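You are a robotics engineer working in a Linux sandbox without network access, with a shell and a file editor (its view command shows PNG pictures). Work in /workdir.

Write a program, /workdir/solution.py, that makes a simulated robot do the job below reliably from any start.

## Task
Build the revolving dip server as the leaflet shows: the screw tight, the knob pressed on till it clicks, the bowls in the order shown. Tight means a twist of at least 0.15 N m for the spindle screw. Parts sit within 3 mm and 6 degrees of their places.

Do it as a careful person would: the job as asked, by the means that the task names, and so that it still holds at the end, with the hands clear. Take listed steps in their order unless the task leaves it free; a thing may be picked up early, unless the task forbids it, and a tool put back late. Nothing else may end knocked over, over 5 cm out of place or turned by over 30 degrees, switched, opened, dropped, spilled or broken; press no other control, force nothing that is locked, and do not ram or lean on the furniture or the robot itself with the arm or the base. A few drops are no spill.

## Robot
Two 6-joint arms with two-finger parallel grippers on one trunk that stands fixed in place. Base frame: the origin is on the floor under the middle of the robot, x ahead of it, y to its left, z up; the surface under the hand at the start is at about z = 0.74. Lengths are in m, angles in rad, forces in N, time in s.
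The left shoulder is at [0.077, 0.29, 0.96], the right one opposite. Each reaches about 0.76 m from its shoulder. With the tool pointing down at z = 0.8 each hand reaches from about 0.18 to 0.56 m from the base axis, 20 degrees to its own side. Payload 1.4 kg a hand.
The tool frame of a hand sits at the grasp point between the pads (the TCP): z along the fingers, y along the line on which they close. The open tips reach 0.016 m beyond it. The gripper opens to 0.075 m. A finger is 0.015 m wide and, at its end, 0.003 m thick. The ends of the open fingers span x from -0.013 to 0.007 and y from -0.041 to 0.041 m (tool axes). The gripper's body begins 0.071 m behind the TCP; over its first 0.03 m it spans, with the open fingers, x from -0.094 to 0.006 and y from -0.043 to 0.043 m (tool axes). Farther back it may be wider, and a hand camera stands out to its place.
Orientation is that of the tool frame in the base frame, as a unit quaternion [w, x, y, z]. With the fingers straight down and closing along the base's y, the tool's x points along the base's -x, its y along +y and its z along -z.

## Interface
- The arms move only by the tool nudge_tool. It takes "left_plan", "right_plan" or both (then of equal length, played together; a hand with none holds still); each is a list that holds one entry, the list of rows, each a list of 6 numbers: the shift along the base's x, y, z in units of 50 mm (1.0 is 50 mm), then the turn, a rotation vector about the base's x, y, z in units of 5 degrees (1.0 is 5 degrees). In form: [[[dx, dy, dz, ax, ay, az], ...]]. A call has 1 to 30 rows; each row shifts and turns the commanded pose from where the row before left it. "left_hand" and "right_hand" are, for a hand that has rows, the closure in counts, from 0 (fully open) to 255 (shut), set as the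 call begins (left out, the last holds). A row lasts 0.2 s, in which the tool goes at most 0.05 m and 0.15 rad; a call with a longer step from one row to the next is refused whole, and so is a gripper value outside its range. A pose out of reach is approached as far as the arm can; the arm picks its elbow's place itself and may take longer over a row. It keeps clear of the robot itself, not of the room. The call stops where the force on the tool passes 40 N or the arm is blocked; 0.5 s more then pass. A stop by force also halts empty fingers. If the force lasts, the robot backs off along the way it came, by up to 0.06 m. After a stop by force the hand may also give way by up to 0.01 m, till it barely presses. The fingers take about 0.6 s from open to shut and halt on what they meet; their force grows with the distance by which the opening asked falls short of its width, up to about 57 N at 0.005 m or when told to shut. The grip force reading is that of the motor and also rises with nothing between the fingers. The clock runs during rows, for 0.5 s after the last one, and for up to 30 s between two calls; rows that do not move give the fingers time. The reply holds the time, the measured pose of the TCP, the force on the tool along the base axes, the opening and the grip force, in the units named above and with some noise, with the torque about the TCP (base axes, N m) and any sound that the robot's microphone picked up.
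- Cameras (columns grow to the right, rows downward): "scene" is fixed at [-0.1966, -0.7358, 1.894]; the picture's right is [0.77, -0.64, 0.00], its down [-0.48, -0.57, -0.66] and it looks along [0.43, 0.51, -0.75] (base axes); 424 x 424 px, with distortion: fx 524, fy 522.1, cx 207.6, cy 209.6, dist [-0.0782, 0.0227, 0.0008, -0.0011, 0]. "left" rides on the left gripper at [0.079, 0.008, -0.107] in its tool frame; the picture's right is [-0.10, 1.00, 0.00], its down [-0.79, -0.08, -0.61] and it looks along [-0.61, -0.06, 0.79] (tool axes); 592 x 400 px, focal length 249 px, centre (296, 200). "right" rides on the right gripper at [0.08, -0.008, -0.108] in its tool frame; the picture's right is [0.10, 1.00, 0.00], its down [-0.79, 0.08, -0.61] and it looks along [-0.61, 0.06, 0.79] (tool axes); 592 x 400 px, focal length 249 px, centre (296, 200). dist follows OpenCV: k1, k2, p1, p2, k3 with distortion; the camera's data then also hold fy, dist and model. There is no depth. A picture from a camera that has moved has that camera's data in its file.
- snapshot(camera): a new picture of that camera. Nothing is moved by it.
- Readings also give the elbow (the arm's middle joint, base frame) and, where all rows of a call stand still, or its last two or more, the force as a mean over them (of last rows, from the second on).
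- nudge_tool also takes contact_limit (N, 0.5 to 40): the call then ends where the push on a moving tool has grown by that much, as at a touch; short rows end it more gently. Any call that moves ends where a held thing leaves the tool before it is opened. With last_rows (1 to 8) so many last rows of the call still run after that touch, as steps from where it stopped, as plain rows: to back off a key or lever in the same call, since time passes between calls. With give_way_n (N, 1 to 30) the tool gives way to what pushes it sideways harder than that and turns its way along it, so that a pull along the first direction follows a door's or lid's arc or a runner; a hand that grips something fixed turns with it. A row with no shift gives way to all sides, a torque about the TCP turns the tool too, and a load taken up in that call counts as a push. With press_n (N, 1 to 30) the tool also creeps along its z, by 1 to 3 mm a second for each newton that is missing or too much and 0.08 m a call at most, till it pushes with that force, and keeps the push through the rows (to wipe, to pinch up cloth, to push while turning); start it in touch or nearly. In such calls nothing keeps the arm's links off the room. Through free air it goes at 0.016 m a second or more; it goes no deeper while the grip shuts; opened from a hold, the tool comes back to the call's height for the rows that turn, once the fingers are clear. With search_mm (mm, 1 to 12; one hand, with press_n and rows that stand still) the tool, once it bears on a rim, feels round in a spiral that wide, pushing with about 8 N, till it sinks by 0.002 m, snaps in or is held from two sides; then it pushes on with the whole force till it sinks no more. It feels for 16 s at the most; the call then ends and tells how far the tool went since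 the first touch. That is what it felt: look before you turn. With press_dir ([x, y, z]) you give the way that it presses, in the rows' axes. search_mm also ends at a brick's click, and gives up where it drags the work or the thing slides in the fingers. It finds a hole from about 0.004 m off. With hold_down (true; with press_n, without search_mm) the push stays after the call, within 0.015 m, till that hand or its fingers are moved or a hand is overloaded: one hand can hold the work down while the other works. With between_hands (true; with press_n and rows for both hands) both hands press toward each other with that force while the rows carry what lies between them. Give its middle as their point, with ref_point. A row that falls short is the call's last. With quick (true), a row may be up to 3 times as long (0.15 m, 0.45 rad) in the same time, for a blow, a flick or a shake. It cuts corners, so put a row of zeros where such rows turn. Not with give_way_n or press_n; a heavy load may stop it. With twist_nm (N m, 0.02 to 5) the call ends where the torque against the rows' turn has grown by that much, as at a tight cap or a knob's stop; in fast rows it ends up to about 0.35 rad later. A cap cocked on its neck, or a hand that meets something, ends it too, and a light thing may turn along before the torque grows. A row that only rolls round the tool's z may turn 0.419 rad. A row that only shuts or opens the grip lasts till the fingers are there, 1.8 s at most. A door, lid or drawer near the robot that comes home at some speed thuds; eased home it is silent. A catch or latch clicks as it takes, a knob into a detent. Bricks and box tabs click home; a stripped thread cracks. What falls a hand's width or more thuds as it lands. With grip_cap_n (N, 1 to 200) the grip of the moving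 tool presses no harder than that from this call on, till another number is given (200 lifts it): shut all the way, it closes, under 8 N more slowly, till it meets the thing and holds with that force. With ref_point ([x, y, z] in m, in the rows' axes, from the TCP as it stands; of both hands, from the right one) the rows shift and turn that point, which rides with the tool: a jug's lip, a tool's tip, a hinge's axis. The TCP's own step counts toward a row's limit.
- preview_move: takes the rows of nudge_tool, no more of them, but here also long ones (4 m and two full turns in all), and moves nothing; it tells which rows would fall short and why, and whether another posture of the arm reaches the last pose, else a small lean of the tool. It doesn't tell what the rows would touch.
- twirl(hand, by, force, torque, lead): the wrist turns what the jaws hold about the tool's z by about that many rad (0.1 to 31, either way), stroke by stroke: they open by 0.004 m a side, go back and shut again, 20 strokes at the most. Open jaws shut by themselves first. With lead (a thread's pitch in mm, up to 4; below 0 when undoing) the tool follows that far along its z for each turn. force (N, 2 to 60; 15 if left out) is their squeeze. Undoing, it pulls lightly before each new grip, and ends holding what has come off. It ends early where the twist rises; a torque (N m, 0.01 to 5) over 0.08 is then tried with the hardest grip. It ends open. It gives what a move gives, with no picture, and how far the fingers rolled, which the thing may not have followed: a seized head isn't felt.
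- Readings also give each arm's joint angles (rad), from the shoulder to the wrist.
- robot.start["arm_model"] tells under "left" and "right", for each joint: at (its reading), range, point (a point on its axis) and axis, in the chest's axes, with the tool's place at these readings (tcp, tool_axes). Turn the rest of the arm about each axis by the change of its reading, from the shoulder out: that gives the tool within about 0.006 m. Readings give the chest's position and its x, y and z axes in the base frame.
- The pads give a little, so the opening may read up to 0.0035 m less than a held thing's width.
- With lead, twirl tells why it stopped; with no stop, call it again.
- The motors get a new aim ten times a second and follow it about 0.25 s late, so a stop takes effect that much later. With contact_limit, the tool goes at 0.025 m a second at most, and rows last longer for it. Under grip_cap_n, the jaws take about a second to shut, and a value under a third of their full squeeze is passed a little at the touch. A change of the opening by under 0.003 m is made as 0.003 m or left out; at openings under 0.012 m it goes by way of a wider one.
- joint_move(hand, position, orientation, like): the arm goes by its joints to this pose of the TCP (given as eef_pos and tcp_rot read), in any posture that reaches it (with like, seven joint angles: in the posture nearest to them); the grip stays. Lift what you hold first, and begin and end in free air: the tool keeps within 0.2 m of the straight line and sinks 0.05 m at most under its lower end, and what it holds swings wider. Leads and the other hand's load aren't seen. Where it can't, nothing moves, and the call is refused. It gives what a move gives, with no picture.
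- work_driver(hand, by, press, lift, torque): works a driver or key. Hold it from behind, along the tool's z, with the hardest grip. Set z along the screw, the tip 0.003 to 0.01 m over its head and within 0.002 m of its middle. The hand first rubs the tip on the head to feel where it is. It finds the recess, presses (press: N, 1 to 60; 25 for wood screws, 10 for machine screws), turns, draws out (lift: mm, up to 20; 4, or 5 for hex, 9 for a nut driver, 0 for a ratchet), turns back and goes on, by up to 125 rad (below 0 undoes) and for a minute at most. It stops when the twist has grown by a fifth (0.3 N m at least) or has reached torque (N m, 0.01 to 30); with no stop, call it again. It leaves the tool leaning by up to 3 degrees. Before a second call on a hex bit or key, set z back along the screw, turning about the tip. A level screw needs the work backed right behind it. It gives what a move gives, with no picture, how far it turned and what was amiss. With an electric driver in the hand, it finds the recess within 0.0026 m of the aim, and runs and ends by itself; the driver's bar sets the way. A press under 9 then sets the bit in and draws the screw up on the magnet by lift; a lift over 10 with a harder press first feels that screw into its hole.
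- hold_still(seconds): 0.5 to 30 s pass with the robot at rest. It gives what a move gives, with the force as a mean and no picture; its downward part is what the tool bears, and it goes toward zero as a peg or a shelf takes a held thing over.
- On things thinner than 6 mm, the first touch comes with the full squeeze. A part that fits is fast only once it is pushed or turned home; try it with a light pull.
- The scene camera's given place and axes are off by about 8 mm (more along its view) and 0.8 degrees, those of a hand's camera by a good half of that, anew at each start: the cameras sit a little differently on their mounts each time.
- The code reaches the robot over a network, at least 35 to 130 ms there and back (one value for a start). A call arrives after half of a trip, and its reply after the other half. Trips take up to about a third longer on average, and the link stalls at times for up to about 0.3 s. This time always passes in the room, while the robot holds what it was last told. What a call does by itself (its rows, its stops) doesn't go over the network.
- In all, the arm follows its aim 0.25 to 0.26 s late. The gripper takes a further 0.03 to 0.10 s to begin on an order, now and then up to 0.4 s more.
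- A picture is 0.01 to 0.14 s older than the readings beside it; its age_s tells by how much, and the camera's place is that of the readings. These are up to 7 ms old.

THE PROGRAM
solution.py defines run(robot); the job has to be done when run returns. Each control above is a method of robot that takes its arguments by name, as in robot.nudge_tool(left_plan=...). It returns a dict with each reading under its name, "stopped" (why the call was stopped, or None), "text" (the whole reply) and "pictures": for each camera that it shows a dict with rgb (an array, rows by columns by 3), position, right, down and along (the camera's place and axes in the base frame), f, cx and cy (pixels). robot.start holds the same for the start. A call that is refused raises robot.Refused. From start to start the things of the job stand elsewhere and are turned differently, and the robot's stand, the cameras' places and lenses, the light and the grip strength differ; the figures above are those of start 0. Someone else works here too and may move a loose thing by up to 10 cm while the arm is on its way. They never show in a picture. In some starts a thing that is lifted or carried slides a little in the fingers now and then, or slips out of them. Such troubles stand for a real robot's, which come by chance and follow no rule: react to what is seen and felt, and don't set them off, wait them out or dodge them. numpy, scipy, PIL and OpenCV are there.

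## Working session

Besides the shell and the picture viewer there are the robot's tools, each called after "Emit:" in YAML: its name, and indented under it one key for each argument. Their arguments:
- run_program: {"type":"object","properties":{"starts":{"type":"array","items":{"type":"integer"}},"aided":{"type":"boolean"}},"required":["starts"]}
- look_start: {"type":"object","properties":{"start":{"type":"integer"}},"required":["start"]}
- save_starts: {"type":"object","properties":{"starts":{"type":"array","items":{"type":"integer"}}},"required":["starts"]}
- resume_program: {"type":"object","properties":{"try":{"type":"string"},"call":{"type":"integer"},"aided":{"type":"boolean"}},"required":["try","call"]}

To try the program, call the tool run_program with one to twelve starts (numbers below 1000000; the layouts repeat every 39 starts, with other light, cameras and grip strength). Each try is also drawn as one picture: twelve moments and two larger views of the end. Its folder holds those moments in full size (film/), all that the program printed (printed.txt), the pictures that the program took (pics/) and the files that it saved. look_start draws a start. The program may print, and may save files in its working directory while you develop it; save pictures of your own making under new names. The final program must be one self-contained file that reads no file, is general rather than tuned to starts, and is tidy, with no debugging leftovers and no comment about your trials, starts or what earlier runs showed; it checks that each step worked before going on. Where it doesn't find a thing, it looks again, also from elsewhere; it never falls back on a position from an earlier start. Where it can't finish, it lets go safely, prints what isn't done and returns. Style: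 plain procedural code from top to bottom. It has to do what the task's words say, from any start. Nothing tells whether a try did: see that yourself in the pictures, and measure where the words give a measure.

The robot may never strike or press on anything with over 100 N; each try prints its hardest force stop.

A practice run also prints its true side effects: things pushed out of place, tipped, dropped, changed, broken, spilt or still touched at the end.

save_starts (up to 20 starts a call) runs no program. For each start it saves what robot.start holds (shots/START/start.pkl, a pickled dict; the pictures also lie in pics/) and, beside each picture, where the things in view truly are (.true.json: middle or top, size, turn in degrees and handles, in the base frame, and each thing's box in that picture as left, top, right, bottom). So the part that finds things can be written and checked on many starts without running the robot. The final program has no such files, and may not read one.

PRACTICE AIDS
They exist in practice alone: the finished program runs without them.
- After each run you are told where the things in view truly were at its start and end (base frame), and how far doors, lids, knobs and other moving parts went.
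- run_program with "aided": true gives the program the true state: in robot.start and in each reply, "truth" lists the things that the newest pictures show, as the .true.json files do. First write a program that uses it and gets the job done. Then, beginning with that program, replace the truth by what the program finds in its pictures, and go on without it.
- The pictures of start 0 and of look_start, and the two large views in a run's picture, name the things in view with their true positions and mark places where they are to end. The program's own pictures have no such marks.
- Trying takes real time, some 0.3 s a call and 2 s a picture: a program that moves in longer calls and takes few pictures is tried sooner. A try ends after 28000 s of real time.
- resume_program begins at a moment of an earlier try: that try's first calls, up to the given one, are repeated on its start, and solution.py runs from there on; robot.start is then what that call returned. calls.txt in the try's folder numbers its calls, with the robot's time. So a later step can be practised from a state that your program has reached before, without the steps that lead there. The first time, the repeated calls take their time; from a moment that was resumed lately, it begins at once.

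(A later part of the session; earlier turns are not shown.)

```bash
cd /workdir && ls && wc -l src/*.py && cat build.sh
```

```text
an1.py
an2.py
an3.py
an4.py
build.sh
cov.py
det.py
e1.py
e2.py
e3.py
e4.py
e5.py
ed.py
err.py
fing.py
fit0.py
hv.py
hv2.py
hv3.py
hv4.py
lagan.py
leaf.py
ly.py
mont.py
mp.py
off.py
old
pics
pl.py
rep.py
runs
runs_006_start0.pkl
runs_006_start9.pkl
shots
shp.py
solution.py
src
src_bak_c6
start0
survey.py
survey2.py
sz.py
t.py
t1.py
t2.py
t3.py
t4.py
tg.py
up.py
v
vw.py
   181 src/a_arm.py
   239 src/b_move.py
   182 src/c_see.py
   187 src/d_cal.py
    63 src/dev.py
    43 src/dev0.py
    35 src/dev1.py
   306 src/e_find.py
   238 src/f_plan.py
   262 src/g_act.py
   306 src/h_job.py
    34 src/kin.py
     1 src/state22.py
    13 src/x1.py
    56 src/x2.py
    66 src/x3.py
    85 src/x4.py
    13 src/x5.py
    24 src/x6.py
     1 src/xf.py
    56 src/xlib.py
  2391 total
#!/bin/bash
# usage: build.sh x1  -> dev build
cat src/[a-h]_*.py src/dev.py src/$1.py > solution.py; python3 -c "import solution"
```

```bash
cd /workdir && cat src/h_job.py
```

```text
# ---------------------------------------------------------------- the job

def look_about(hand):
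    """Eight pictures of the hand's half of the table; each new search takes them from elsewhere."""
    shift, swing = [(0, 0), (0.04, 0.4), (-0.03, -0.4)][W.searches % 3]
    views = []
    for x, y, yaw in ((0.2, 0.15, 0), (0.05, 0.15, 0), (-0.11, 0.15, 0), (-0.16, 0.1, -75),
                      (-0.16, 0.4, 75), (-0.11, 0.38, 0), (0.05, 0.38, 0), (0.2, 0.38, 0)):
        target = W.middle + [x + shift, (y + shift) * SIDE[hand], 0]
        veer = np.clip((yaw * DEG * SIDE[hand] or swing) - bearing(hand, target), -1.5, 1.5)
        views.append(overlook(hand, target, 0.36, veer))
    return [view for view in views if view]


def list_parts(views, sought=None):
    """Renews the maps and the list of loose parts."""
    map_table(views)
    W.loose, W.stale = take_stock(views, 0.012, sought), False
    name_woods([part for part in W.loose if part.kind == "bowl"])
    known = sum(relief_of(part) for part in W.loose if part.kind != "washer") + near(W.base, 0.115)
    W.clutter = grown(grown(~W.bare & ~grown(known > 0, 0.008), -0.004), 0.004)
    note('stock', [(p.kind, p.p.round(3), 'lies' * int(lies(p))) for p in W.loose])  #D


def calibrate_and_survey():
    """Calibrates both arms on the base and looks over the table; the pictures, or None if the base was moved meanwhile."""
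    first, views = find_base(), []
    W.middle = W.base
    for hand in sorted(SIDE, key=lambda hand: hand != first):
        if not calibrate_arm(hand, [(0.25, 0, 0), (0.22, 60, 0), (0.22, -60, 0), (0.24, 0, 30), (0.2, -30, 10)]):
            return None
        own = look_about(hand)
        learn_tint(hand, own)
        views += own
    view, (earlier, p, _) = overlook(first, W.base + 0.02 * UP, 0.25), W.sightings[0]
    eye = place_camera(earlier, W.arm[first].model)
    found = view and fit_base(view, W.base, 0.016)
    note('same base', found and ((found.p - eye[0] - eye[1] @ p) * 1e3).round(1))  #D
    return views if found and norm(found.p - eye[0] - eye[1] @ p) < 0.006 else None


def get_to_know(robot):
    """Learns where the hands truly are, and finds all parts."""
    begin(robot)
    views = calibrate_and_survey() or calibrate_and_survey() or calibrate_and_survey()
    if not views:
        raise Unfinished("the arms could not be calibrated on the base")
    for landmarks in (True, False):
        for view in views:
            develop(view)
        if landmarks:
            map_table(views)
            note_landmarks(take_stock(views, 0.016))
            update_models()
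    list_parts(views)


def search(kind):
    """Looks over the whole table anew."""
    note('SEARCH', kind)  #D
    hands = sorted(SIDE, key=lambda hand: W.arm[hand].parked)
    find_server(hands[0])
    list_parts([view for hand in hands for view in look_about(hand)], kind)
    W.searches += 1


def out_of_reach(p):
    return np.hypot(max(0, apart(p, shoulder("left")) - 0.44), max(0, apart(p, shoulder("right")) - 0.5))


def draw_base_near():
    """Slides the base by its spindle over bare table to where both arms reach it better, if there is such a place."""
    room = elbow_room((W.bare & (W.ground < TABLE + 0.001)) | near(W.base, 0.112))
    apart_from_tall = elbow_room((relief() < 0.772) | near(W.base, 0.105))
    goals = [W.base + shift for shift in lattice(0.18, 0.005) if cell(apart_from_tall, W.base + shift) > 0.125
             and cell(room, np.linspace(W.base, W.base + shift, 20)).min() > 0.105]
    goal = min(goals + [W.base], key=lambda p: out_of_reach(p) + 0.1 * apart(p, W.base))
    note('drag', W.base, goal, out_of_reach(W.base), out_of_reach(goal))  #D
    if out_of_reach(W.base) - out_of_reach(goal) < 0.04:
        return
    weigh_obstacles()
    point = 0.05 * UP
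    cost, hand, yaw, tilt = min((sum(stance_cost(hand, p + point, 0.022, yaw, tilt) for p in (W.base, goal)), hand, yaw, tilt)
                                for hand in SIDE for yaw in YAWS for tilt in TILTS[7:])
    R = attitude(yaw, tilt)
    point -= R @ pad(R)
    if cost == np.inf:
        return
    open_jaws(hand, 0.022)
    travel(hand, W.base + point + 0.05 * UP, R)
    approach(hand, W.base + point + 0.035 * UP, R, 0.01)
    if fit_server(look(hand), 0.02):
        if descend(hand, W.base + point, R, 0.025) and shut_jaws(hand, 0.0136, 40):
            beyond = goal + 0.02 * unit(goal - W.base)
            follow(hand, [(p + point, R) for p in np.linspace(W.base, beyond, 8)[1:]], 0.01)
            follow(hand, [tool_pose(hand)], 0.01)
            W.bare |= near(W.base, 0.112)
            W.base = at_height(tool_pose(hand)[0] - point, TABLE)
            note('dragged', W.base, goal)  #D
        open_jaws(hand, 0.022)
        rise(hand, 0.04)
    find_server(hand)


def choose_move(seat):
    """The next move toward filling a seat, or None. A lying glide comes last, and only once its ball has been seen."""
    parts = usable = [part for part in W.loose if part.kind == seat.kind and part.wood == seat.wood]
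    if seat.kind == "glide":
        usable = [part for part in parts if not lies(part)] or [part for part in parts if part.ball_seen or find_ball(part)]
    move = best_move(usable, seat) if usable else None
    if move is None:
        note('NO WAY', seat.kind, [part.p for part in parts])  #D
        W.empty += [middle_of(part) for part in parts]
        W.stale = True
    return move


def bring(move, seat):
    """Takes a part to a free spot, or into its seat. The top hides the server, so the empty hand looks at that first."""
    note('move', seat.kind, move.hand, '%.1f' % move.cost, move.loose.p.round(3), np.degrees([*angles_of(move.take), *angles_of(move.put), move.grasp.skew]).round(), move.goal and move.goal.p.round(3))  #D
    hand, yaw, is_top = move.hand, angles_of(move.put)[0], seat.kind == "top"
    seen = is_top and come_to_seat(hand, seat, move.put)
    if is_top and not seen:
        W.barred.append((hand, place_of(seat), move.put))
        return
    if not take(move):
        return
    W.heard, lag = [], W.arm[hand].lag
    rise(hand, 0.035 if is_top else 0.018)
    if is_top:
        approach(hand, *tool_pose(hand), 0.005)
    fit_held(look(hand))
    truth('lifted', seat.kind, in_hand(hand, tool_pose(hand)))  #D
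    R = upright(hand, yaw)
    if move.goal:
        put_down(hand, move.goal, move.put)
    else:
        if is_top:
            seen = travel(hand, seen.p + (KINDS["top"].entry + 0.025) * UP - R @ W.arm[hand].held.p, R) and seen
        else:
            seen = come_to_seat(hand, seat, R)
        if seen and insert(hand, seat, yaw, seen.p):
            leave_in_seat(hand, seat, lag)
        else:
            note('NOT IN', seat.kind)  #D
            W.barred.append((hand, place_of(seat), move.put))
            set_aside(hand)
    if is_top:
        W.arm[hand].lag = lag


def leave_in_seat(hand, seat, lag):
    """Lets go of a part in its seat, after pressing it home if it is the knob, and makes sure that it sits."""
    if seat.kind == "knob":
        press(hand, range(8, 37, 4))
    part = in_hand(hand, tool_pose(hand))
    if seat.kind == "top":
        W.arm[hand].lag, W.base_yaw = lag, np.arctan2(part.R[1, 0], part.R[0, 0])
        follow(hand, [tool_pose(hand)], 0.005)
    let_go(hand)
    W.fitted.append(seat)
    home = sits(look(hand), seat)
    truth('released', seat.kind, part)  #D
    if not home:
        check_seats(hand, [seat])


def install(seat):
    """Fits a part in a seat, and starts over where it slips, isn't found or doesn't sit."""
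    if is_fitted(seat.kind, seat.offset): return  #D
    checkpoint(seat.kind)  #D
    for _ in range(14):
        if seat in W.fitted:
            return
        if W.stale:
            search(seat.kind)
        move = choose_move(seat)
        try:
            if move:
                bring(move, seat)
        except Slipped:
            place = in_hand(move.hand, tool_pose(move.hand)).p
            note('SLIPPED', seat.kind, place)  #D
            W.arm[move.hand].lag, W.stale = LAG, True
            let_go(move.hand)
            if apart(place, place_of(seat)) < 0.02:
                check_seats(move.hand, [seat])
    if seat not in W.fitted:
        raise Unfinished(f"the {seat.wood + ' ' if seat.wood else ''}{seat.kind} could not be fitted")


def install_all(seats):
    """Fits some parts in their order, then makes sure that they all still sit."""
    if is_fitted('top') and seats[0].kind == 'glide': return  #D
    for _ in range(3):
        for seat in seats:
            install(seat)
        check_seats(min(SIDE, key=lambda hand: W.arm[hand].parked), seats)
        if all(seat in W.fitted for seat in seats):
            return
    raise Unfinished(f"the {seats[0].kind}s did not stay in their places")


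PITCH, THREAD = 0.00125, 0.0067  # how far the screw goes down in a turn, and in all


def screw_pose(hand, height, veer, tilt):
    R = attitude(bearing(hand, W.base) + veer, tilt)
    return at_height(W.base, height) - R @ pad(R), R


def tighten(seat):
    """Turns the screw down with the fingers, stroke by stroke, till it holds against their twist twice running."""
    if getattr(W, 'tight', False): return  #D
    checkpoint('tighten')  #D
    hand, spec = min(SIDE, key=lambda hand: apart(shoulder(hand), W.base)), KINDS["screw"]
    for sweep, tilt in ((s * DEG, t * DEG) for s in (90, 75, 60, 45, 30) for t in (14, 20, 26, 32)):
        if min(slack(hand, *screw_pose(hand, 0.84, veer, tilt)) for veer in np.linspace(-sweep, sweep, 7)) > 0.04:
            break
    turns, stops, misses = 0.0, 0, 0
    open_jaws(hand, spec.width)
    while turns < 10 and misses < 5:
        seat.offset = 0, 0, spec.seat - min(PITCH * turns, THREAD)
        height = TABLE + seat.offset[2] + spec.grip[0] - 0.0015
        travel(hand, *screw_pose(hand, height + 0.03, sweep, tilt))
        approach(hand, *screw_pose(hand, height + 0.016, sweep, tilt), 0.01)
        view = look(hand)
        server = fit_server(view) or fit_server(view, 0.02, 36)
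        if server is None:
            misses += 1
            find_server(hand)
            continue
        height += server.p[2] - TABLE
        firm = turns > 4.2
        if descend(hand, *screw_pose(hand, height, sweep, tilt), 0.0105) and shut_jaws(hand, spec.width, 200 if firm else 28):
            start = wrap(angles_of(tool_pose(hand)[1])[0] - bearing(hand, W.base))
            follow(hand, [screw_pose(hand, height, veer, tilt) for veer in np.arange(sweep, -sweep - 0.01, -7 * DEG)[1:]],
                   **({"twist_nm": 0.27 if turns < 7 else 0.19} if firm else {}))
            stroke = start - wrap(angles_of(tool_pose(hand)[1])[0] - bearing(hand, W.base))
            stops = stops + 1 if "torque" in (W.reply["stopped"] or "") else 0
            turns += max(stroke / (2 * np.pi), 0.05)
            note('stroke', '%.0f %.2f' % (stroke / DEG, turns), W.reply[hand + '_wrist_torque'], opening(hand), W.reply[hand + '_finger_force'], [(t['yaw'], t['foot_top_z']) for t in true('screw') + true('base')])  #D
        else:
            note('MISSED HEAD', opening(hand), tool_pose(hand)[0] - screw_pose(hand, height, sweep, tilt)[0])  #D
            misses += 1
        open_jaws(hand, spec.width)
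        rise(hand, 0.025)
        if stops > 1 and (stroke < 30 * DEG or stops > 3):
            seat.offset = 0, 0, spec.seat - THREAD
            if sits(look(hand), seat):
                W.tight = True  #D
                return
    raise Unfinished("the screw did not come tight")


def click_knob(seat):
    """Takes hold of the knob again and presses it till it has clicked."""
    for _ in range(3):
        if clicked():
            return
        W.fitted.remove(seat)
        move = best_move([Bag(kind="knob", wood=None, p=place_of(seat), R=np.eye(3))], seat)
        if move and take(move):
            press(move.hand, range(12, 45, 4))
            let_go(move.hand)
        W.fitted.append(seat)
    if not clicked():
        raise Unfinished("the knob did not click")


def build():
    install_all([seat_for("glide", pocket) for pocket in POCKETS] + [seat_for("bush")])
    screw, knob = seat_for("screw"), seat_for("knob")
    for seat in (seat_for("top"), seat_for("washer"), screw):
        install(seat)
    screw = [s for s in W.fitted if s.kind == 'screw'][0]  #D
    tighten(screw)
    install(knob)
    click_knob(knob)
    install_all([seat_for("bowl", recess, wood) for recess, wood in zip(RECESSES, WOODS)])


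def withdraw():
    """Puts down whatever is still held and takes both hands clear."""
    for hand, arm in W.arm.items():
        try:
            if arm.held:
                set_aside(hand)
            if not arm.parked:
                park(hand)
        except Unfinished as trouble:
            open_jaws(hand, 0.06)
            print("Not done:", trouble)


def run(robot):
    try:
        get_to_know(robot)
        draw_base_near()
        build()
        print("The dip server is built.")
    except Unfinished as trouble:
        print("Not done:", trouble)
    withdraw()
```

```bash
cd /workdir && cat src/g_act.py
```

```text
# ---------------------------------------------------------------- taking a part and putting it in

# where a part is tried next, in mm along and across the camera's view, if it has not gone in
RETRIES = [(0, 0), (0, 0), (1.5, 0), (-1.5, 0), (0, 1.5), (0, -1.5), (3, 0), (-3, 0)]


def find_server(hand):
    """Looks for the server from above, over a wide span; False if it isn't seen."""
    for distance, veer in ((0.28, 0), (0.36, 40), (0.36, -40), (0.24, 0)):
        view = overlook(hand, W.base + 0.03 * UP, distance, veer * DEG)
        found = view and fit_server(view)
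        if view and (found and found.score > 0.7 or fit_server(view, 0.12, 180) or found):
            return True
    return False


def forget(part):
    W.loose = [other for other in W.loose if other is not part]


def refind(view, part):
    """A closer fit of a loose part, or None if it isn't there. Edges count most here, as the hand's shadow spoils colours."""
    if part.kind == "top":
        found = fit_top(view, (part.p, part.R), 0.012)
        return found and Bag(kind="top", **vars(found))
    found = max(guesses(view, part.kind, middle_of(part), 0.011, 0.2), key=lambda f: f.merit + 0.1 * alike(f, part, 0.02))
    note('   refind %.2f %d' % (found.merit, found.count), ((middle_of(found) - middle_of(part)) * 1e3).round(1), np.degrees(lean_of(found.R)).round())  #D
    if found.merit < 0.52 or found.count < 18:
        return None
    return flipped(found) if part.kind != "screw" and lies(found) and found.R[:, 2] @ part.R[:, 2] < 0 else found


def find_ball(part):
    """Looks along a lying glide and turns its axis, if need be, so that it points to the ball; False if it isn't seen."""
    hand = min(SIDE, key=lambda hand: apart(shoulder(hand), part.p))
    for distance, tilt, limit in ((0.19, 15, 90), (0.16, 5, 90), (0.2, 10, 55), (0.23, 10, 90)):
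        veer = np.clip(wrap(lean_of(part.R)[1] - bearing(hand, part.p), np.pi), -limit * DEG, limit * DEG)
        view = overlook(hand, middle_of(part), distance, veer, tilt * DEG)
        found = refind(view, part) if view else None
        if not found:
            continue
        facing = unit(view.eye[0] - middle_of(found)) @ found.R[:, 2]
        found = flipped(found) if facing < 0 and lies(found) else found
        ball, face = (sample(hues(view)[2], project(view, found.p + circle(r, z) @ found.R.T))
                      for r, z in ((0.003, 0.018), (0.0085, 0.0166)))
        note('   ball %.2f %.2f' % (facing, abs(ball - np.median(face)).mean()), np.percentile(ball, [10, 50, 90]) - np.median(face))  #D
        found = flipped(found) if abs(ball - np.median(face)).mean() < 0.15 and lies(found) else found
        part.p, part.R, part.ball_seen = found.p, found.R, abs(facing) > 0.3
        if part.ball_seen:
            break
    return part.ball_seen


def fit_held(view, sunk=False):
    """Corrects from a picture how the part sits in the fingers; it is more likely to slide down than sideways."""
    held, part = W.arm[view.hand].held, in_hand(view.hand, view.grip)
    shape, view = sunk_shape(held.kind) if sunk else KINDS[held.kind].shape, clear_view(view, part)
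    start = at_height(view.grip[0] + view.grip[1] @ held.pinch - held.along * part.R[:, 2], part.p[2])
    doubt = [0.0011, 0.0011, 0.0025] + [0.06 if held.kind in ("bush", "screw", "top") else 0.02] * 3
    shifts = lattice(0.003, 0.001, np.arange(-0.012, 0.0081, 0.001))
    slid = shifts[(edge_match(view, shape, (start, part.R), shifts) - 2 * np.linalg.norm(shifts * [2, 2, 1], axis=1)).argmax()]
    same, other = (fit(view, shape, (start + shift, part.R), doubt, (3, 2, 2, 1.5)) for shift in (0, slid))
    found = other if other.score > same.score + 0.12 else same
    note('   held %.2f %d' % (found.score, found.count), ((found.p - part.p) * 1e3).round(1), turn_vector(found.R @ part.R.T).round(3), (found.spread[:3] * 1e3).round(1))  #D
    if found.score > 0.45 and found.count >= 15:
        held.p, held.R = view.grip[1].T @ (found.p - view.grip[0]), view.grip[1].T @ found.R


def feel_depth(hand, excess):
    """The camera can't well tell how far off the held part is; the height at which it has touched down does."""
    held = W.arm[hand].held
    ray = unit(held.pinch - CAMERA)
    slope = (tool_pose(hand)[1] @ ray)[2]
    if abs(excess) < 0.006:
        shift = -ray * excess * slope / (slope ** 2 + 0.23)
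        held.p, held.pinch = held.p + shift, held.pinch + shift


def open_jaws(hand, width):
    W.arm[hand].held = None
    send(hand, still(2), width + PLAY)


def shut_jaws(hand, width, force, spare=0.0):
    """Closes the fingers; True if they stop on something of this width, or wider by no more than spare."""
    for _ in range(2):
        if send(hand, still(3), 0, grip_cap_n=force):
            break
    return -0.005 < opening(hand) - width < 0.003 + spare


def descend(hand, p, R, clearance):
    """Brings the tool exactly over a pose, then straight down to it; False if it didn't get there."""
    if approach(hand, p + clearance * UP, R, 0.0012):
        lower(hand, tool_pose(hand)[0][2] - p[2])
    return norm(tool_pose(hand)[0] - p) < 0.006


def take(move):
    """Grips the part of a move; False if it wasn't as expected, and what is known of it has been corrected."""
    hand, grasp, part, R = move.hand, move.grasp, Bag(**vars(move.grasp.part)), move.take
    spec, point, gap = KINDS[part.kind], grasp_point(part, grasp), grasp.width + grasp.spare
    clearance = relief_of(part).max() - point[2] + 0.01
    hover = point - R @ pad(R) + (clearance + 0.012) * UP
    open_jaws(hand, gap)
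    if not (travel(hand, hover + 0.02 * UP, R) and approach(hand, hover, R, 0.01)):
        W.barred.append((hand, point, R))
        return False
    found = refind(look(hand), part)
    truth('refind', part.kind, found)  #D
    if found is None:
        W.barred.append((hand, point, R))
        W.empty.append(middle_of(part))
        W.stale = True
        return False
    move.loose.p, move.loose.R = found.p, found.R
    swing = wrap(lean_of(found.R)[1] - lean_of(part.R)[1]) if lies(part) else 0.0
    if lies(found) != lies(part) or abs(swing) > 12 * DEG or apart(grasp_point(found, grasp), point) > 0.012:
        move.loose.ball_seen = alike(found, part, 0.02) and getattr(part, "ball_seen", False)
        return False
    point, R = grasp_point(found, grasp), rz(swing) @ R
    taken = descend(hand, point - R @ pad(R), R, clearance) and shut_jaws(hand, grasp.width, spec.force, grasp.spare)
    st(hand, 'shut')  #D
    if not taken:
        note('NOT TAKEN', ((tool_pose(hand)[0] + tool_pose(hand)[1] @ pad(R) - point) * 1e3).round(1), opening(hand))  #D
        W.barred.append((hand, point, R))
        open_jaws(hand, gap)
        rise(hand, 0.03)
        return False
    p, R = tool_pose(hand)
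    pinch, axes = R.T @ (point - p) * [1, 0, 1], R.T @ found.R
    note('   grasp', ((R.T @ (point - p) - pad(R)) * 1e3).round(1))  #D
    for _ in range(2):
        axes = turn(np.cross(axes[:, 2], unit(axes[:, 2] * ([0, 1, 0] if grasp.ends else [1, 0, 1])))) @ axes
    forget(move.loose)
    W.bare |= (relief_of(move.loose) > 0) & (part.kind not in ("washer", "screw"))
    W.arm[hand].held = Bag(kind=part.kind, wood=move.loose.wood, p=pinch - grasp.along * axes[:, 2], R=axes, pinch=pinch,
                           along=grasp.along, width=gap, hull=spec.hull - 0.012 * UP * (part.kind == "top"),
                           origin=(Bag(kind=part.kind, p=found.p, R=found.R), attitude(*angles_of(R))))
    return True


def let_go(hand):
    """Opens the fingers, and lifts them clear of the part."""
    spec = KINDS[W.arm[hand].held.kind]
    open_jaws(hand, W.arm[hand].held.width)
    rise(hand, spec.height - spec.grip[0] + 0.018)


def put_down(hand, goal, R):
    """Sets the held part on a free spot, where it counts as loose again."""
    held, ground = W.arm[hand].held, float(cell(W.ground, middle_of(goal)))
    body = (held.p + KINDS[held.kind].hull @ held.R.T) @ R.T
    p = at_height(goal.p - R @ held.p, ground - body[:, 2].min() - 0.001)
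    if not (travel(hand, p + 0.04 * UP, R) and descend(hand, p, R, 0.012)):
        lower(hand, tool_pose(hand)[0][2] - p[2])
    part = in_hand(hand, tool_pose(hand))
    let_go(hand)
    W.loose.append(Bag(kind=held.kind, wood=held.wood, p=at_height(part.p, goal.p[2]), R=goal.R, ball_seen=False))


def set_aside(hand):
    """Stands the held part on the free spot that is easiest to reach, or else puts it back where it came from."""
    held, tilt = W.arm[hand].held, angles_of(upright(hand, 0))[1]
    weigh_obstacles()
    ways = [(stance_cost(hand, spot + held.along * UP, held.width, yaw, tilt), yaw, tuple(spot))
            for spot in free_spots(Bag(kind=held.kind, R=np.eye(3))) for yaw in YAWS if held.kind != "top"]
    cost, yaw, spot = min(ways, default=(np.inf, 0, None))
    if cost < 25:
        put_down(hand, Bag(kind=held.kind, p=np.array(spot), R=np.eye(3)), attitude(yaw, tilt))
    else:
        put_down(hand, *held.origin)


def upright(hand, yaw):
    """The attitude at a yaw in which the held part stands upright."""
    axis = W.arm[hand].held.R[:, 2]
    return attitude(yaw, np.clip(np.arctan2(-axis[0], -axis[2]), TILTS[0] - TILT_STEP, TILTS[-1] + TILT_STEP))


def sight_seat(hand, seat, sunk=False):
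    """Looks from where the hand is; the seat's place, or None if the server isn't seen."""
    view, held = look(hand), W.arm[hand].held
    if held:
        fit_held(view, sunk)
    server = None if held and held.kind == "top" else fit_server(view) or fit_server(view, 0.02, 15)
    return server and Bag(p=server.p + server.R @ seat.offset)


def come_to_seat(hand, seat, R):
    """Takes the hand close over a seat; the seat's place as seen from there, or None."""
    spec = KINDS[seat.kind]
    for _ in range(3):
        p = place_of(seat) + (spec.entry + spec.grip[0] + 0.025) * UP - R @ pad(R)
        seen = travel(hand, p + 0.015 * UP, R) and approach(hand, p, R, 0.005) and sight_seat(hand, seat)
        if seen or not find_server(hand):
            return seen
    return None


def insert(hand, seat, yaw, goal):
    """Lowers the held part into its seat, trying round about if it is held up; False if it never went in."""
    spec, held = KINDS[seat.kind], W.arm[hand].held
    for along, across in RETRIES:
        offset = rz(yaw) @ [along / 1000, across / 1000, spec.entry + 0.006]
        for _ in range(4):
            R = upright(hand, yaw)
            approach(hand, goal + offset - R @ held.p, R, 0.001)
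            seen = sight_seat(hand, seat)
            goal, part = seen.p if seen else goal, in_hand(hand, tool_pose(hand))
            truth('hover', seat.kind, part, goal)  #D
            if apart(part.p, goal + offset) < 0.0013 and part.R[2, 2] > np.cos(3 * DEG):
                break
        if apart(part.p, goal + offset) > 0.005:
            return False
        lower(hand, part.p[2] - goal[2] + 0.003)
        st(hand, 'lowered')  #D
        seen = sight_seat(hand, seat, True)
        goal = seen.p if seen else goal
        truth('lowered', seat.kind, in_hand(hand, tool_pose(hand)), goal)  #D
        height = in_hand(hand, tool_pose(hand)).p[2] - goal[2]
        home = height < np.clip(0.62 * spec.entry, 0.0045, 0.007)
        feel_depth(hand, height - (0.0005 if home else spec.entry))
        if home and apart(in_hand(hand, tool_pose(hand)).p, goal) < (0.0022 if seat.kind == "washer" else 0.005):
            return True
        rise(hand, spec.entry + 0.008 - height)
    return False


def sits(view, seat):
    """Whether a picture shows a part home in its seat."""
    if seat.kind == "top":
        server = fit_server(view, 0.012, 36)
        return bool(server) and abs(server.p[2] - TABLE) < 0.006 and server.R[2, 2] > np.cos(3 * DEG)
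    part = Bag(kind=seat.kind, p=place_of(seat), R=np.eye(3))
    server = fit_server(behind(view, [part])) or fit_server(behind(view, [part]), 0.02, 15)
    if not server:
        return False
    p, view = server.p + server.R @ seat.offset, clear_view(view, part)
    found = fit(view, sunk_shape(seat.kind), (p, server.R), [0.001, 0.001, 0.002, 0.03, 0.03, 0.03], (3, 2, 1.5))
    white = colour_match(view, seat.kind, (found.p, found.R), np.zeros((1, 3)))[0]
    note('   sits %.2f %d %.2f' % (found.score, found.count, white), ((found.p - p) * 1e3).round(1), turn_vector(found.R @ server.R.T).round(3))  #D
    return (found.score > 0.45 and apart(found.p, p) < 0.003 and abs(found.p[2] - p[2]) < 0.004
            and (white > 0.25 or KINDS[seat.kind].colour != "white"))


def check_seats(hand, seats):
    """Looks at the server from above, if need be from several sides, and notes which of some seats have their parts."""
    doubtful = seats
    W.fitted += [seat for seat in seats if seat not in W.fitted]
    for distance, veer in ((0.24, 0), (0.2, 60), (0.2, -60)):
        view = overlook(hand, W.base + 0.03 * UP, distance, veer * DEG)
        doubtful = [seat for seat in doubtful if not (view and sits(view, seat))]
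        if not doubtful:
            return
        if veer == 0 and not (view and fit_server(view)):
            find_server(hand)
    note('EMPTY', [(seat.kind, np.round(seat.offset, 3)) for seat in doubtful])  #D
    W.fitted = [seat for seat in W.fitted if seat not in doubtful]
    W.stale = True
```

```bash
cd /workdir && cat src/f_plan.py && cat pl.py
```

```text
# ---------------------------------------------------------------- the server and what stands in the way

def seat_for(kind, offset=(0, 0), wood=None):
    return Bag(kind=kind, wood=wood, offset=(offset[0], offset[1], KINDS[kind].seat))


def place_of(seat):
    return W.base + rz(W.base_yaw) @ seat.offset


def is_fitted(kind, offset=(0, 0)):
    return any(seat.kind == kind and apart(seat.offset, offset) < 0.01 for seat in W.fitted)


def fitted_parts():
    return [Bag(kind=seat.kind, p=place_of(seat), R=np.eye(3)) for seat in W.fitted]


def server_shape():
    """The edges that the server shows as far as it is built."""
    if is_fitted("top"):
        rings = [ring for ring in TOP.rings if not is_fitted("bowl", ring[:2]) and ring[2] > 0.015 * is_fitted("washer")]
        bodies = [[(r, z + seat.offset[2], *seat.offset[:2]) for r, z in KINDS[seat.kind].shape.bodies[0]]
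                  for seat in W.fitted if seat.kind in ("knob", "bowl")]
        rings = [(x, y, radius, z + KINDS["top"].seat, sign, True) for x, y, radius, z, sign, _ in rings]
        return Bag(bodies=bodies, rings=rings, polarity=0, sunk=KINDS["top"].seat + TOP_FACE - 0.001)
    rings = [(*ring[:2], 0.0109, 0.0301, -1, False) if is_fitted("glide", ring[:2]) else ring for ring in BASE_POCKETS.rings]
    rings.append((0, 0, 0.00705, 0.0668, 1, False) if is_fitted("bush") else BASE.rings[-1])
    return Bag(bodies=BASE.bodies, rings=rings, polarity=1)


def in_hand(hand, tool):
    """The part that a hand holds, as it stands at a pose of the tool."""
    held = W.arm[hand].held
    return Bag(kind=held.kind, wood=held.wood, p=tool[0] + tool[1] @ held.p, R=tool[1] @ held.R)


def behind(view, parts):
    """The view with all that some parts cover left out."""
    cover = np.zeros_like(view.hidden)
    for part in parts:
        uv = project(view, part.p + KINDS[part.kind].hull @ part.R.T)
        cv2.fillConvexPoly(cover, cv2.convexHull(np.round(np.clip(uv, -2000, 2000)).astype(np.int32)), 1)
    return Bag(**{**vars(view), "hidden": view.hidden | cv2.dilate(cover, np.ones((5, 5), np.uint8))})


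def clear_view(view, part):
    """The view without the knob and the bowls that stand between the camera and a part."""
    return behind(view, [other for other in fitted_parts() if other.kind in ("knob", "bowl")
                         and apart(other.p, view.eye[0]) < apart(part.p, view.eye[0]) - 0.01])


def fit_server(view, span=0.008, swing=6):
    """Full pose of the server as this picture has it, or None; the search goes over a span and a swing in degrees."""
    shape, place = server_shape(), W.base
    view = behind(view, [in_hand(view.hand, view.grip)] if W.arm[view.hand].held else [])
    if span > 0.01:
        rim = Bag(bodies=[], rings=shape.rings[:1], polarity=0) if is_fitted("top") else BASE_RIM
        shifts = lattice(span, 0.002 if span < 0.05 else 0.003)
        place = place + shifts[edge_match(view, rim, (place, np.eye(3)), shifts).argmax()]
    shifts, swings = lattice(0.008, 0.0016), np.arange(-swing, swing + 1, 1.5)
    match = np.array([edge_match(view, shape, (place, rz(W.base_yaw + a * DEG)), shifts) - 0.012 * abs(a) / swing
                      for a in swings]) - 1.5 * np.linalg.norm(shifts, axis=1)
    i, j = np.unravel_index(match.argmax(), match.shape)
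    found = fit(view, shape, (place + shifts[j], rz(W.base_yaw + swings[i] * DEG)), [0.003, 0.003, 0.003, 0.012, 0.012, 0.03])
    note('   server %.2f %d' % (found.score, found.count), ((found.p - W.base) * 1e3).round(1), turn_vector(found.R @ rz(-W.base_yaw)).round(3), (found.spread[:3] * 1e3).round(1))  #D
    if found.score < 0.5 or found.count < (40 if span < 0.01 else 70):
        return None
    W.base, W.base_yaw = at_height(found.p, TABLE), W.base_yaw + turn_vector(found.R @ rz(-W.base_yaw))[2]
    return found


def support():
    """Map of the heights at which a loose part can rest."""
    radius, face = (0.115, KINDS["top"].seat + TOP_FACE) if is_fitted("top") else (0.1, BASE_FACE)
    return np.where(near(W.base, radius), TABLE + face, W.ground)


def relief_of(part):
    """Map of a part's heights."""
    spec = KINDS[part.kind]
    if lies(part):
        cells = sum(near(part.p + s * part.R[:, 2], spec.radius) for s in np.linspace(0.004, spec.height - 0.004, 5))
        return (cells > 0) * (middle_of(part)[2] + spec.radius)
    return np.max([near(part.p, radius) * (part.p[2] + height) for radius, height in spec.tiers], 0)


def relief(without=None):
    """Map of the heights of all solid things; what is not known counts as tall."""
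    if W.ground is None:
        return np.full((len(GRID_X), len(GRID_Y)), 0.85)
    unknown = ~grown(W.region, 0.02) & (GRID_X[:, None] > W.middle[0] + 0.16)
    heights = np.maximum(np.maximum(support(), 0.847 * (W.key | unknown)), near(W.base, 0.007) * (TABLE + SPINDLE_TOP))
    for part in fitted_parts() + W.loose:
        if part is not without:
            heights = np.maximum(heights, relief_of(part))
    return heights


# ---------------------------------------------------------------- choosing hand and attitude

TILT_STEP = 5 * DEG
TILTS, YAWS = np.arange(-7, 14) * TILT_STEP, np.arange(24) * 15 * DEG
PLAY = 0.014  # how much wider than a part the jaws open


def pad(R):
    """The point between the fingertips, in tool axes, that meets a part's axis; the lowest corner is 5.5 mm under it."""
    up = R[2]
    x, corner = 0.0005 - 0.004 * up[0], 0.0058 if up[0] < 0 else -0.0048
    return np.array([x, 0, 0.0158]) + up * (0.0055 - (x - corner) * up[0])


def weigh_obstacles(without=None):
    """Readies the maps against which attitudes are judged, each with the cost of reaching into it."""
    solid = relief(without)
    rough = np.maximum(solid, 0.76 * (W.clutter & ~(near(middle_of(without), 0.02) if without else False)))
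    solid = solid - 0.004 * (solid < MAT + 0.001)  # a fingertip may come to rest on a board's edge
    W.obstacles = [(spread(solid, 0.0025), np.inf), (spread(rough, 0.0025), 15), (spread(rough, 0.0075), 5),
                   (spread(rough, 0.0125), 1.5)]
    W.costs = {}


def stance_cost(hand, point, width, yaw, tilt):
    """How awkward it is to have the fingertips at a point in this attitude."""
    veer, R = wrap(yaw - bearing(hand, point)), attitude(yaw, tilt)
    if abs(veer) > 106 * DEG:
        return np.inf
    p = point - R @ pad(R)
    body = p + hand_points(width + PLAY) @ R.T
    crowding = sum(cost for heights, cost in W.obstacles if (cell(heights, body) > body[:, 2]).any())
    room = min(slack(hand, p, R), slack(hand, p + 0.035 * UP, R)) if crowding < np.inf else -1
    if room < 0 or body[:, 0].min() < 0.09:
        return np.inf
    sight = np.linspace(p + R @ CAMERA + 0.02 * UP, point + 0.01 * UP, 16)[:-2]
    failures = sum(side == hand and apart(place, point) < 0.02 and (axes * R).sum() > 2.85 for side, place, axes in W.barred)
    stretch = max(0, 1.25 - true_angles(hand, p + 0.02 * UP, R)[2])
    return ((tilt / (20 * DEG)) ** 2 + (veer / (70 * DEG)) ** 2 + (stretch / 0.2) ** 2 + (max(0, 0.12 - room) / 0.05) ** 2
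            + (max(0, 0.18 - body[:, 0].min()) / 0.013) ** 2 + crowding + 20 * failures
            + 6 * (cell(W.obstacles[0][0], sight) > sight[:, 2]).any())


def stances(hand, point, width, yaws=YAWS):
    """For each of the tilts, the least cost of a stance at a point and the yaw that has it."""
    keys = [(hand, tuple(point.round(4)), width, round(yaw / DEG) % 360) for yaw in yaws]
    for key, yaw in zip(keys, yaws):
        if key not in W.costs:
            W.costs[key] = [stance_cost(hand, point, width, yaw, tilt) for tilt in TILTS]
    table = np.array([W.costs[key] for key in keys])
    return table.min(0), np.asarray(yaws)[table.argmin(0)]


def flipped(part):
    return Bag(**{**vars(part), "p": part.p + part.R[:, 2] * KINDS[part.kind].height, "R": part.R @ rx(np.pi)})


def grasps(part):
    """The ways to take a part: where along its axis, with what gap and yaws, and the steps of tilt that set it upright.

    A lying part can also be taken by its two ends, or askew so that the jaws turn it, but only to lay it down elsewhere.
    """
    spec = KINDS[part.kind]
    usual = dict(part=part, width=spec.width, spare=0.0, skew=0.0, ends=False, steps=None, cost=0)
    if not lies(part):
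        return [Bag(**{**usual, "along": spec.grip[0], "yaws": YAWS, "steps": 0})]
    ways, toward = [], lean_of(part.R)[1]
    for yaw in (toward, toward + np.pi):
        ways.append(dict(along=spec.height / 2, yaws=[yaw + np.pi / 2], width=spec.height, ends=True, cost=8))
        ways += [dict(along=spec.grip[1], yaws=[yaw + skew], skew=skew, spare=0.016 * skew ** 2, cost=3 + 16 * skew ** 2)
                 for skew in np.array([-40, -20, 20, 40]) * DEG]
    for end in [part] + [flipped(part)] * (part.kind == "bush"):
        lean, toward = lean_of(end.R)
        ways += [dict(part=end, along=spec.grip[1], yaws=[toward + yaw], steps=sign * round(lean / TILT_STEP))
                 for yaw, sign in ((0, 1), (np.pi, -1))]
    return [Bag(**{**usual, **way}) for way in ways]


def grasp_point(part, grasp):
    return part.p + part.R[:, 2] * grasp.along + 0.001 * UP * grasp.ends


def free_spots(part):
    """Bare places near the server with room to put a part down."""
    spec = KINDS[part.kind]
    free = W.bare & (relief(part) < W.ground + 0.001) & (spread(W.ground, 0.003) == spread(W.ground, -0.003))
    room = elbow_room(free) - max(spec.radius, 0.8 * spec.height * lies(part))
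    reach = np.min([abs(np.hypot(GRID_X[:, None] - shoulder(hand)[0], GRID_Y - shoulder(hand)[1]) - 0.38) for hand in SIDE], 0)
    worth = 1 + np.minimum(room, 0.04) - 0.1 * np.hypot(GRID_X[:, None] - W.base[0], GRID_Y - W.base[1])
    worth *= (room > 0.012) & (reach < 0.15) & (GRID_X[:, None] > 0.26)
    return [at_height(spot, cell(W.ground, spot)) for spot in peaks(worth, 0, 0.06)]


def plan(part, seat, spots=(), relay=True):
    """The first move of the cheapest way from a part to its seat: straight there, or by way of one of the spots."""
    spec, best, goals = KINDS[part.kind], Bag(cost=np.inf), []
    for spot in spots:
        if spec.topple >= 0:
            goal = Bag(kind=part.kind, p=spot, R=np.eye(3))
            goals.append((goal, 6 + plan(goal, seat).cost))
        for yaw in YAWS if relay and lies(part) else []:
            R = rz(yaw) @ ry(spec.rests[1][0] * DEG)
            goal = Bag(kind=part.kind, p=at_height(spot - spec.grip[1] * R[:, 2], spot[2] + spec.rests[1][1]), R=R)
            goals.append((goal, 6 + min(plan(goal, seat, [spot], False).cost, 90)))
    for hand, grasp in ((hand, grasp) for hand in SIDE for grasp in grasps(part) if grasp.steps is not None or relay and spots):
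        costs, yaws = stances(hand, grasp_point(grasp.part, grasp), grasp.width + grasp.spare, grasp.yaws)
        if not np.isfinite(costs).any():
            continue
        options = []
        if grasp.steps is not None:
            options.append((None, 0, grasp.steps, stances(hand, place_of(seat) + grasp.along * UP, grasp.width)))
        for goal, onward in goals:
            if lies(goal):
                yaw = grasp.yaws[0] - grasp.skew + lean_of(goal.R)[1] - lean_of(grasp.part.R)[1]
                options.append((goal, onward + grasp.cost, 0, stances(hand, grasp_point(goal, grasp), grasp.width, [yaw])))
            elif grasp.steps is not None:
                options += [(goal, onward + 8 * (5 * short / max(spec.topple, 1)) ** 2, grasp.steps - short * np.sign(grasp.steps),
                             stances(hand, grasp_point(goal, grasp), grasp.width))
                            for short in range(1 + spec.topple // 5 * lies(part))]
        for goal, extra, steps, (put_costs, put_yaws) in options:
            total = extra + costs + np.r_[costs + np.inf, put_costs, costs + np.inf][len(TILTS) + steps:][:len(TILTS)]
            i = total.argmin()
            if total[i] < best.cost:
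                best = Bag(cost=total[i], hand=hand, grasp=grasp, take=attitude(yaws[i], TILTS[i]), goal=goal,
                           put=attitude(put_yaws[i + steps], TILTS[i + steps]))
    return best


def best_move(parts, seat):
    """Chooses among parts that would do for a seat, and how to move the chosen one; None if there is no way."""
    moves = []
    for by_spots in (False, True):
        for part in parts if min([move.cost for move in moves] + [np.inf]) > 17 else []:
            weigh_obstacles(part)
            moves.append(Bag(loose=part, **vars(plan(part, seat, free_spots(part) if by_spots else ()))))
    best = min(moves, key=lambda move: move.cost)
    return best if best.cost < np.inf else None
from off import *
import time
S=pickle.load(open('v/stock.pkl','rb'))
for r,blob in S.items():
    if sys.argv[1:] and r.split('start')[1] not in sys.argv[1:]: continue
    vars(W).update(pickle.loads(zlib.decompress(blob))); W.robot=Bag(n=0); W.barred=[]; t0=time.time()
    room = elbow_room((W.bare & (W.ground < TABLE + 0.001)) | near(W.base, 0.112))
    apart_from_tall = elbow_room((relief() < 0.772) | near(W.base, 0.105))
    goals = [W.base + shift for shift in lattice(0.18, 0.005) if cell(apart_from_tall, W.base + shift) > 0.125 and cell(room, np.linspace(W.base, W.base + shift, 20)).min() > 0.105]
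    goal = min(goals + [W.base], key=lambda p: out_of_reach(p) + 0.1 * apart(p, W.base))
    print(r,W.base.round(3),goal.round(3),len(goals),'%.3f %.3f'%(out_of_reach(W.base),out_of_reach(goal)))
    if out_of_reach(W.base)-out_of_reach(goal)>.04: W.bare|=near(W.base,.112); W.base=goal
    out=[]
    for seat in [seat_for('glide',p) for p in POCKETS]+[seat_for(k) for k in ('bush','top','washer','screw','knob')]+[seat_for('bowl',p,w) for p,w in zip(RECESSES,WOODS)]:
        for k in range(4):
            m=best_move([p for p in W.loose if p.kind==seat.kind and p.wood==seat.wood],seat)
            if m is None: out.append(seat.kind+' NONE'); break
            if m.cost>9 or m.goal: out.append('%s %s %.0f %s%s'%(seat.kind,m.hand[0],m.cost,np.degrees([wrap(angles_of(m.take)[0]-bearing(m.hand,m.loose.p)),angles_of(m.take)[1],angles_of(m.put)[1]]).round().astype(int),'>%s%s'%(m.goal.p[:2].round(2),'L'*int(lies(m.goal))) if m.goal else ''))
            W.loose=[p for p in W.loose if p is not m.loose]
            if not m.goal: break
            W.loose.append(Bag(wood=seat.wood,**vars(m.goal)))
        W.fitted.append(seat)
    print('  ','; '.join(out),'%.0fs'%(time.time()-t0))
```

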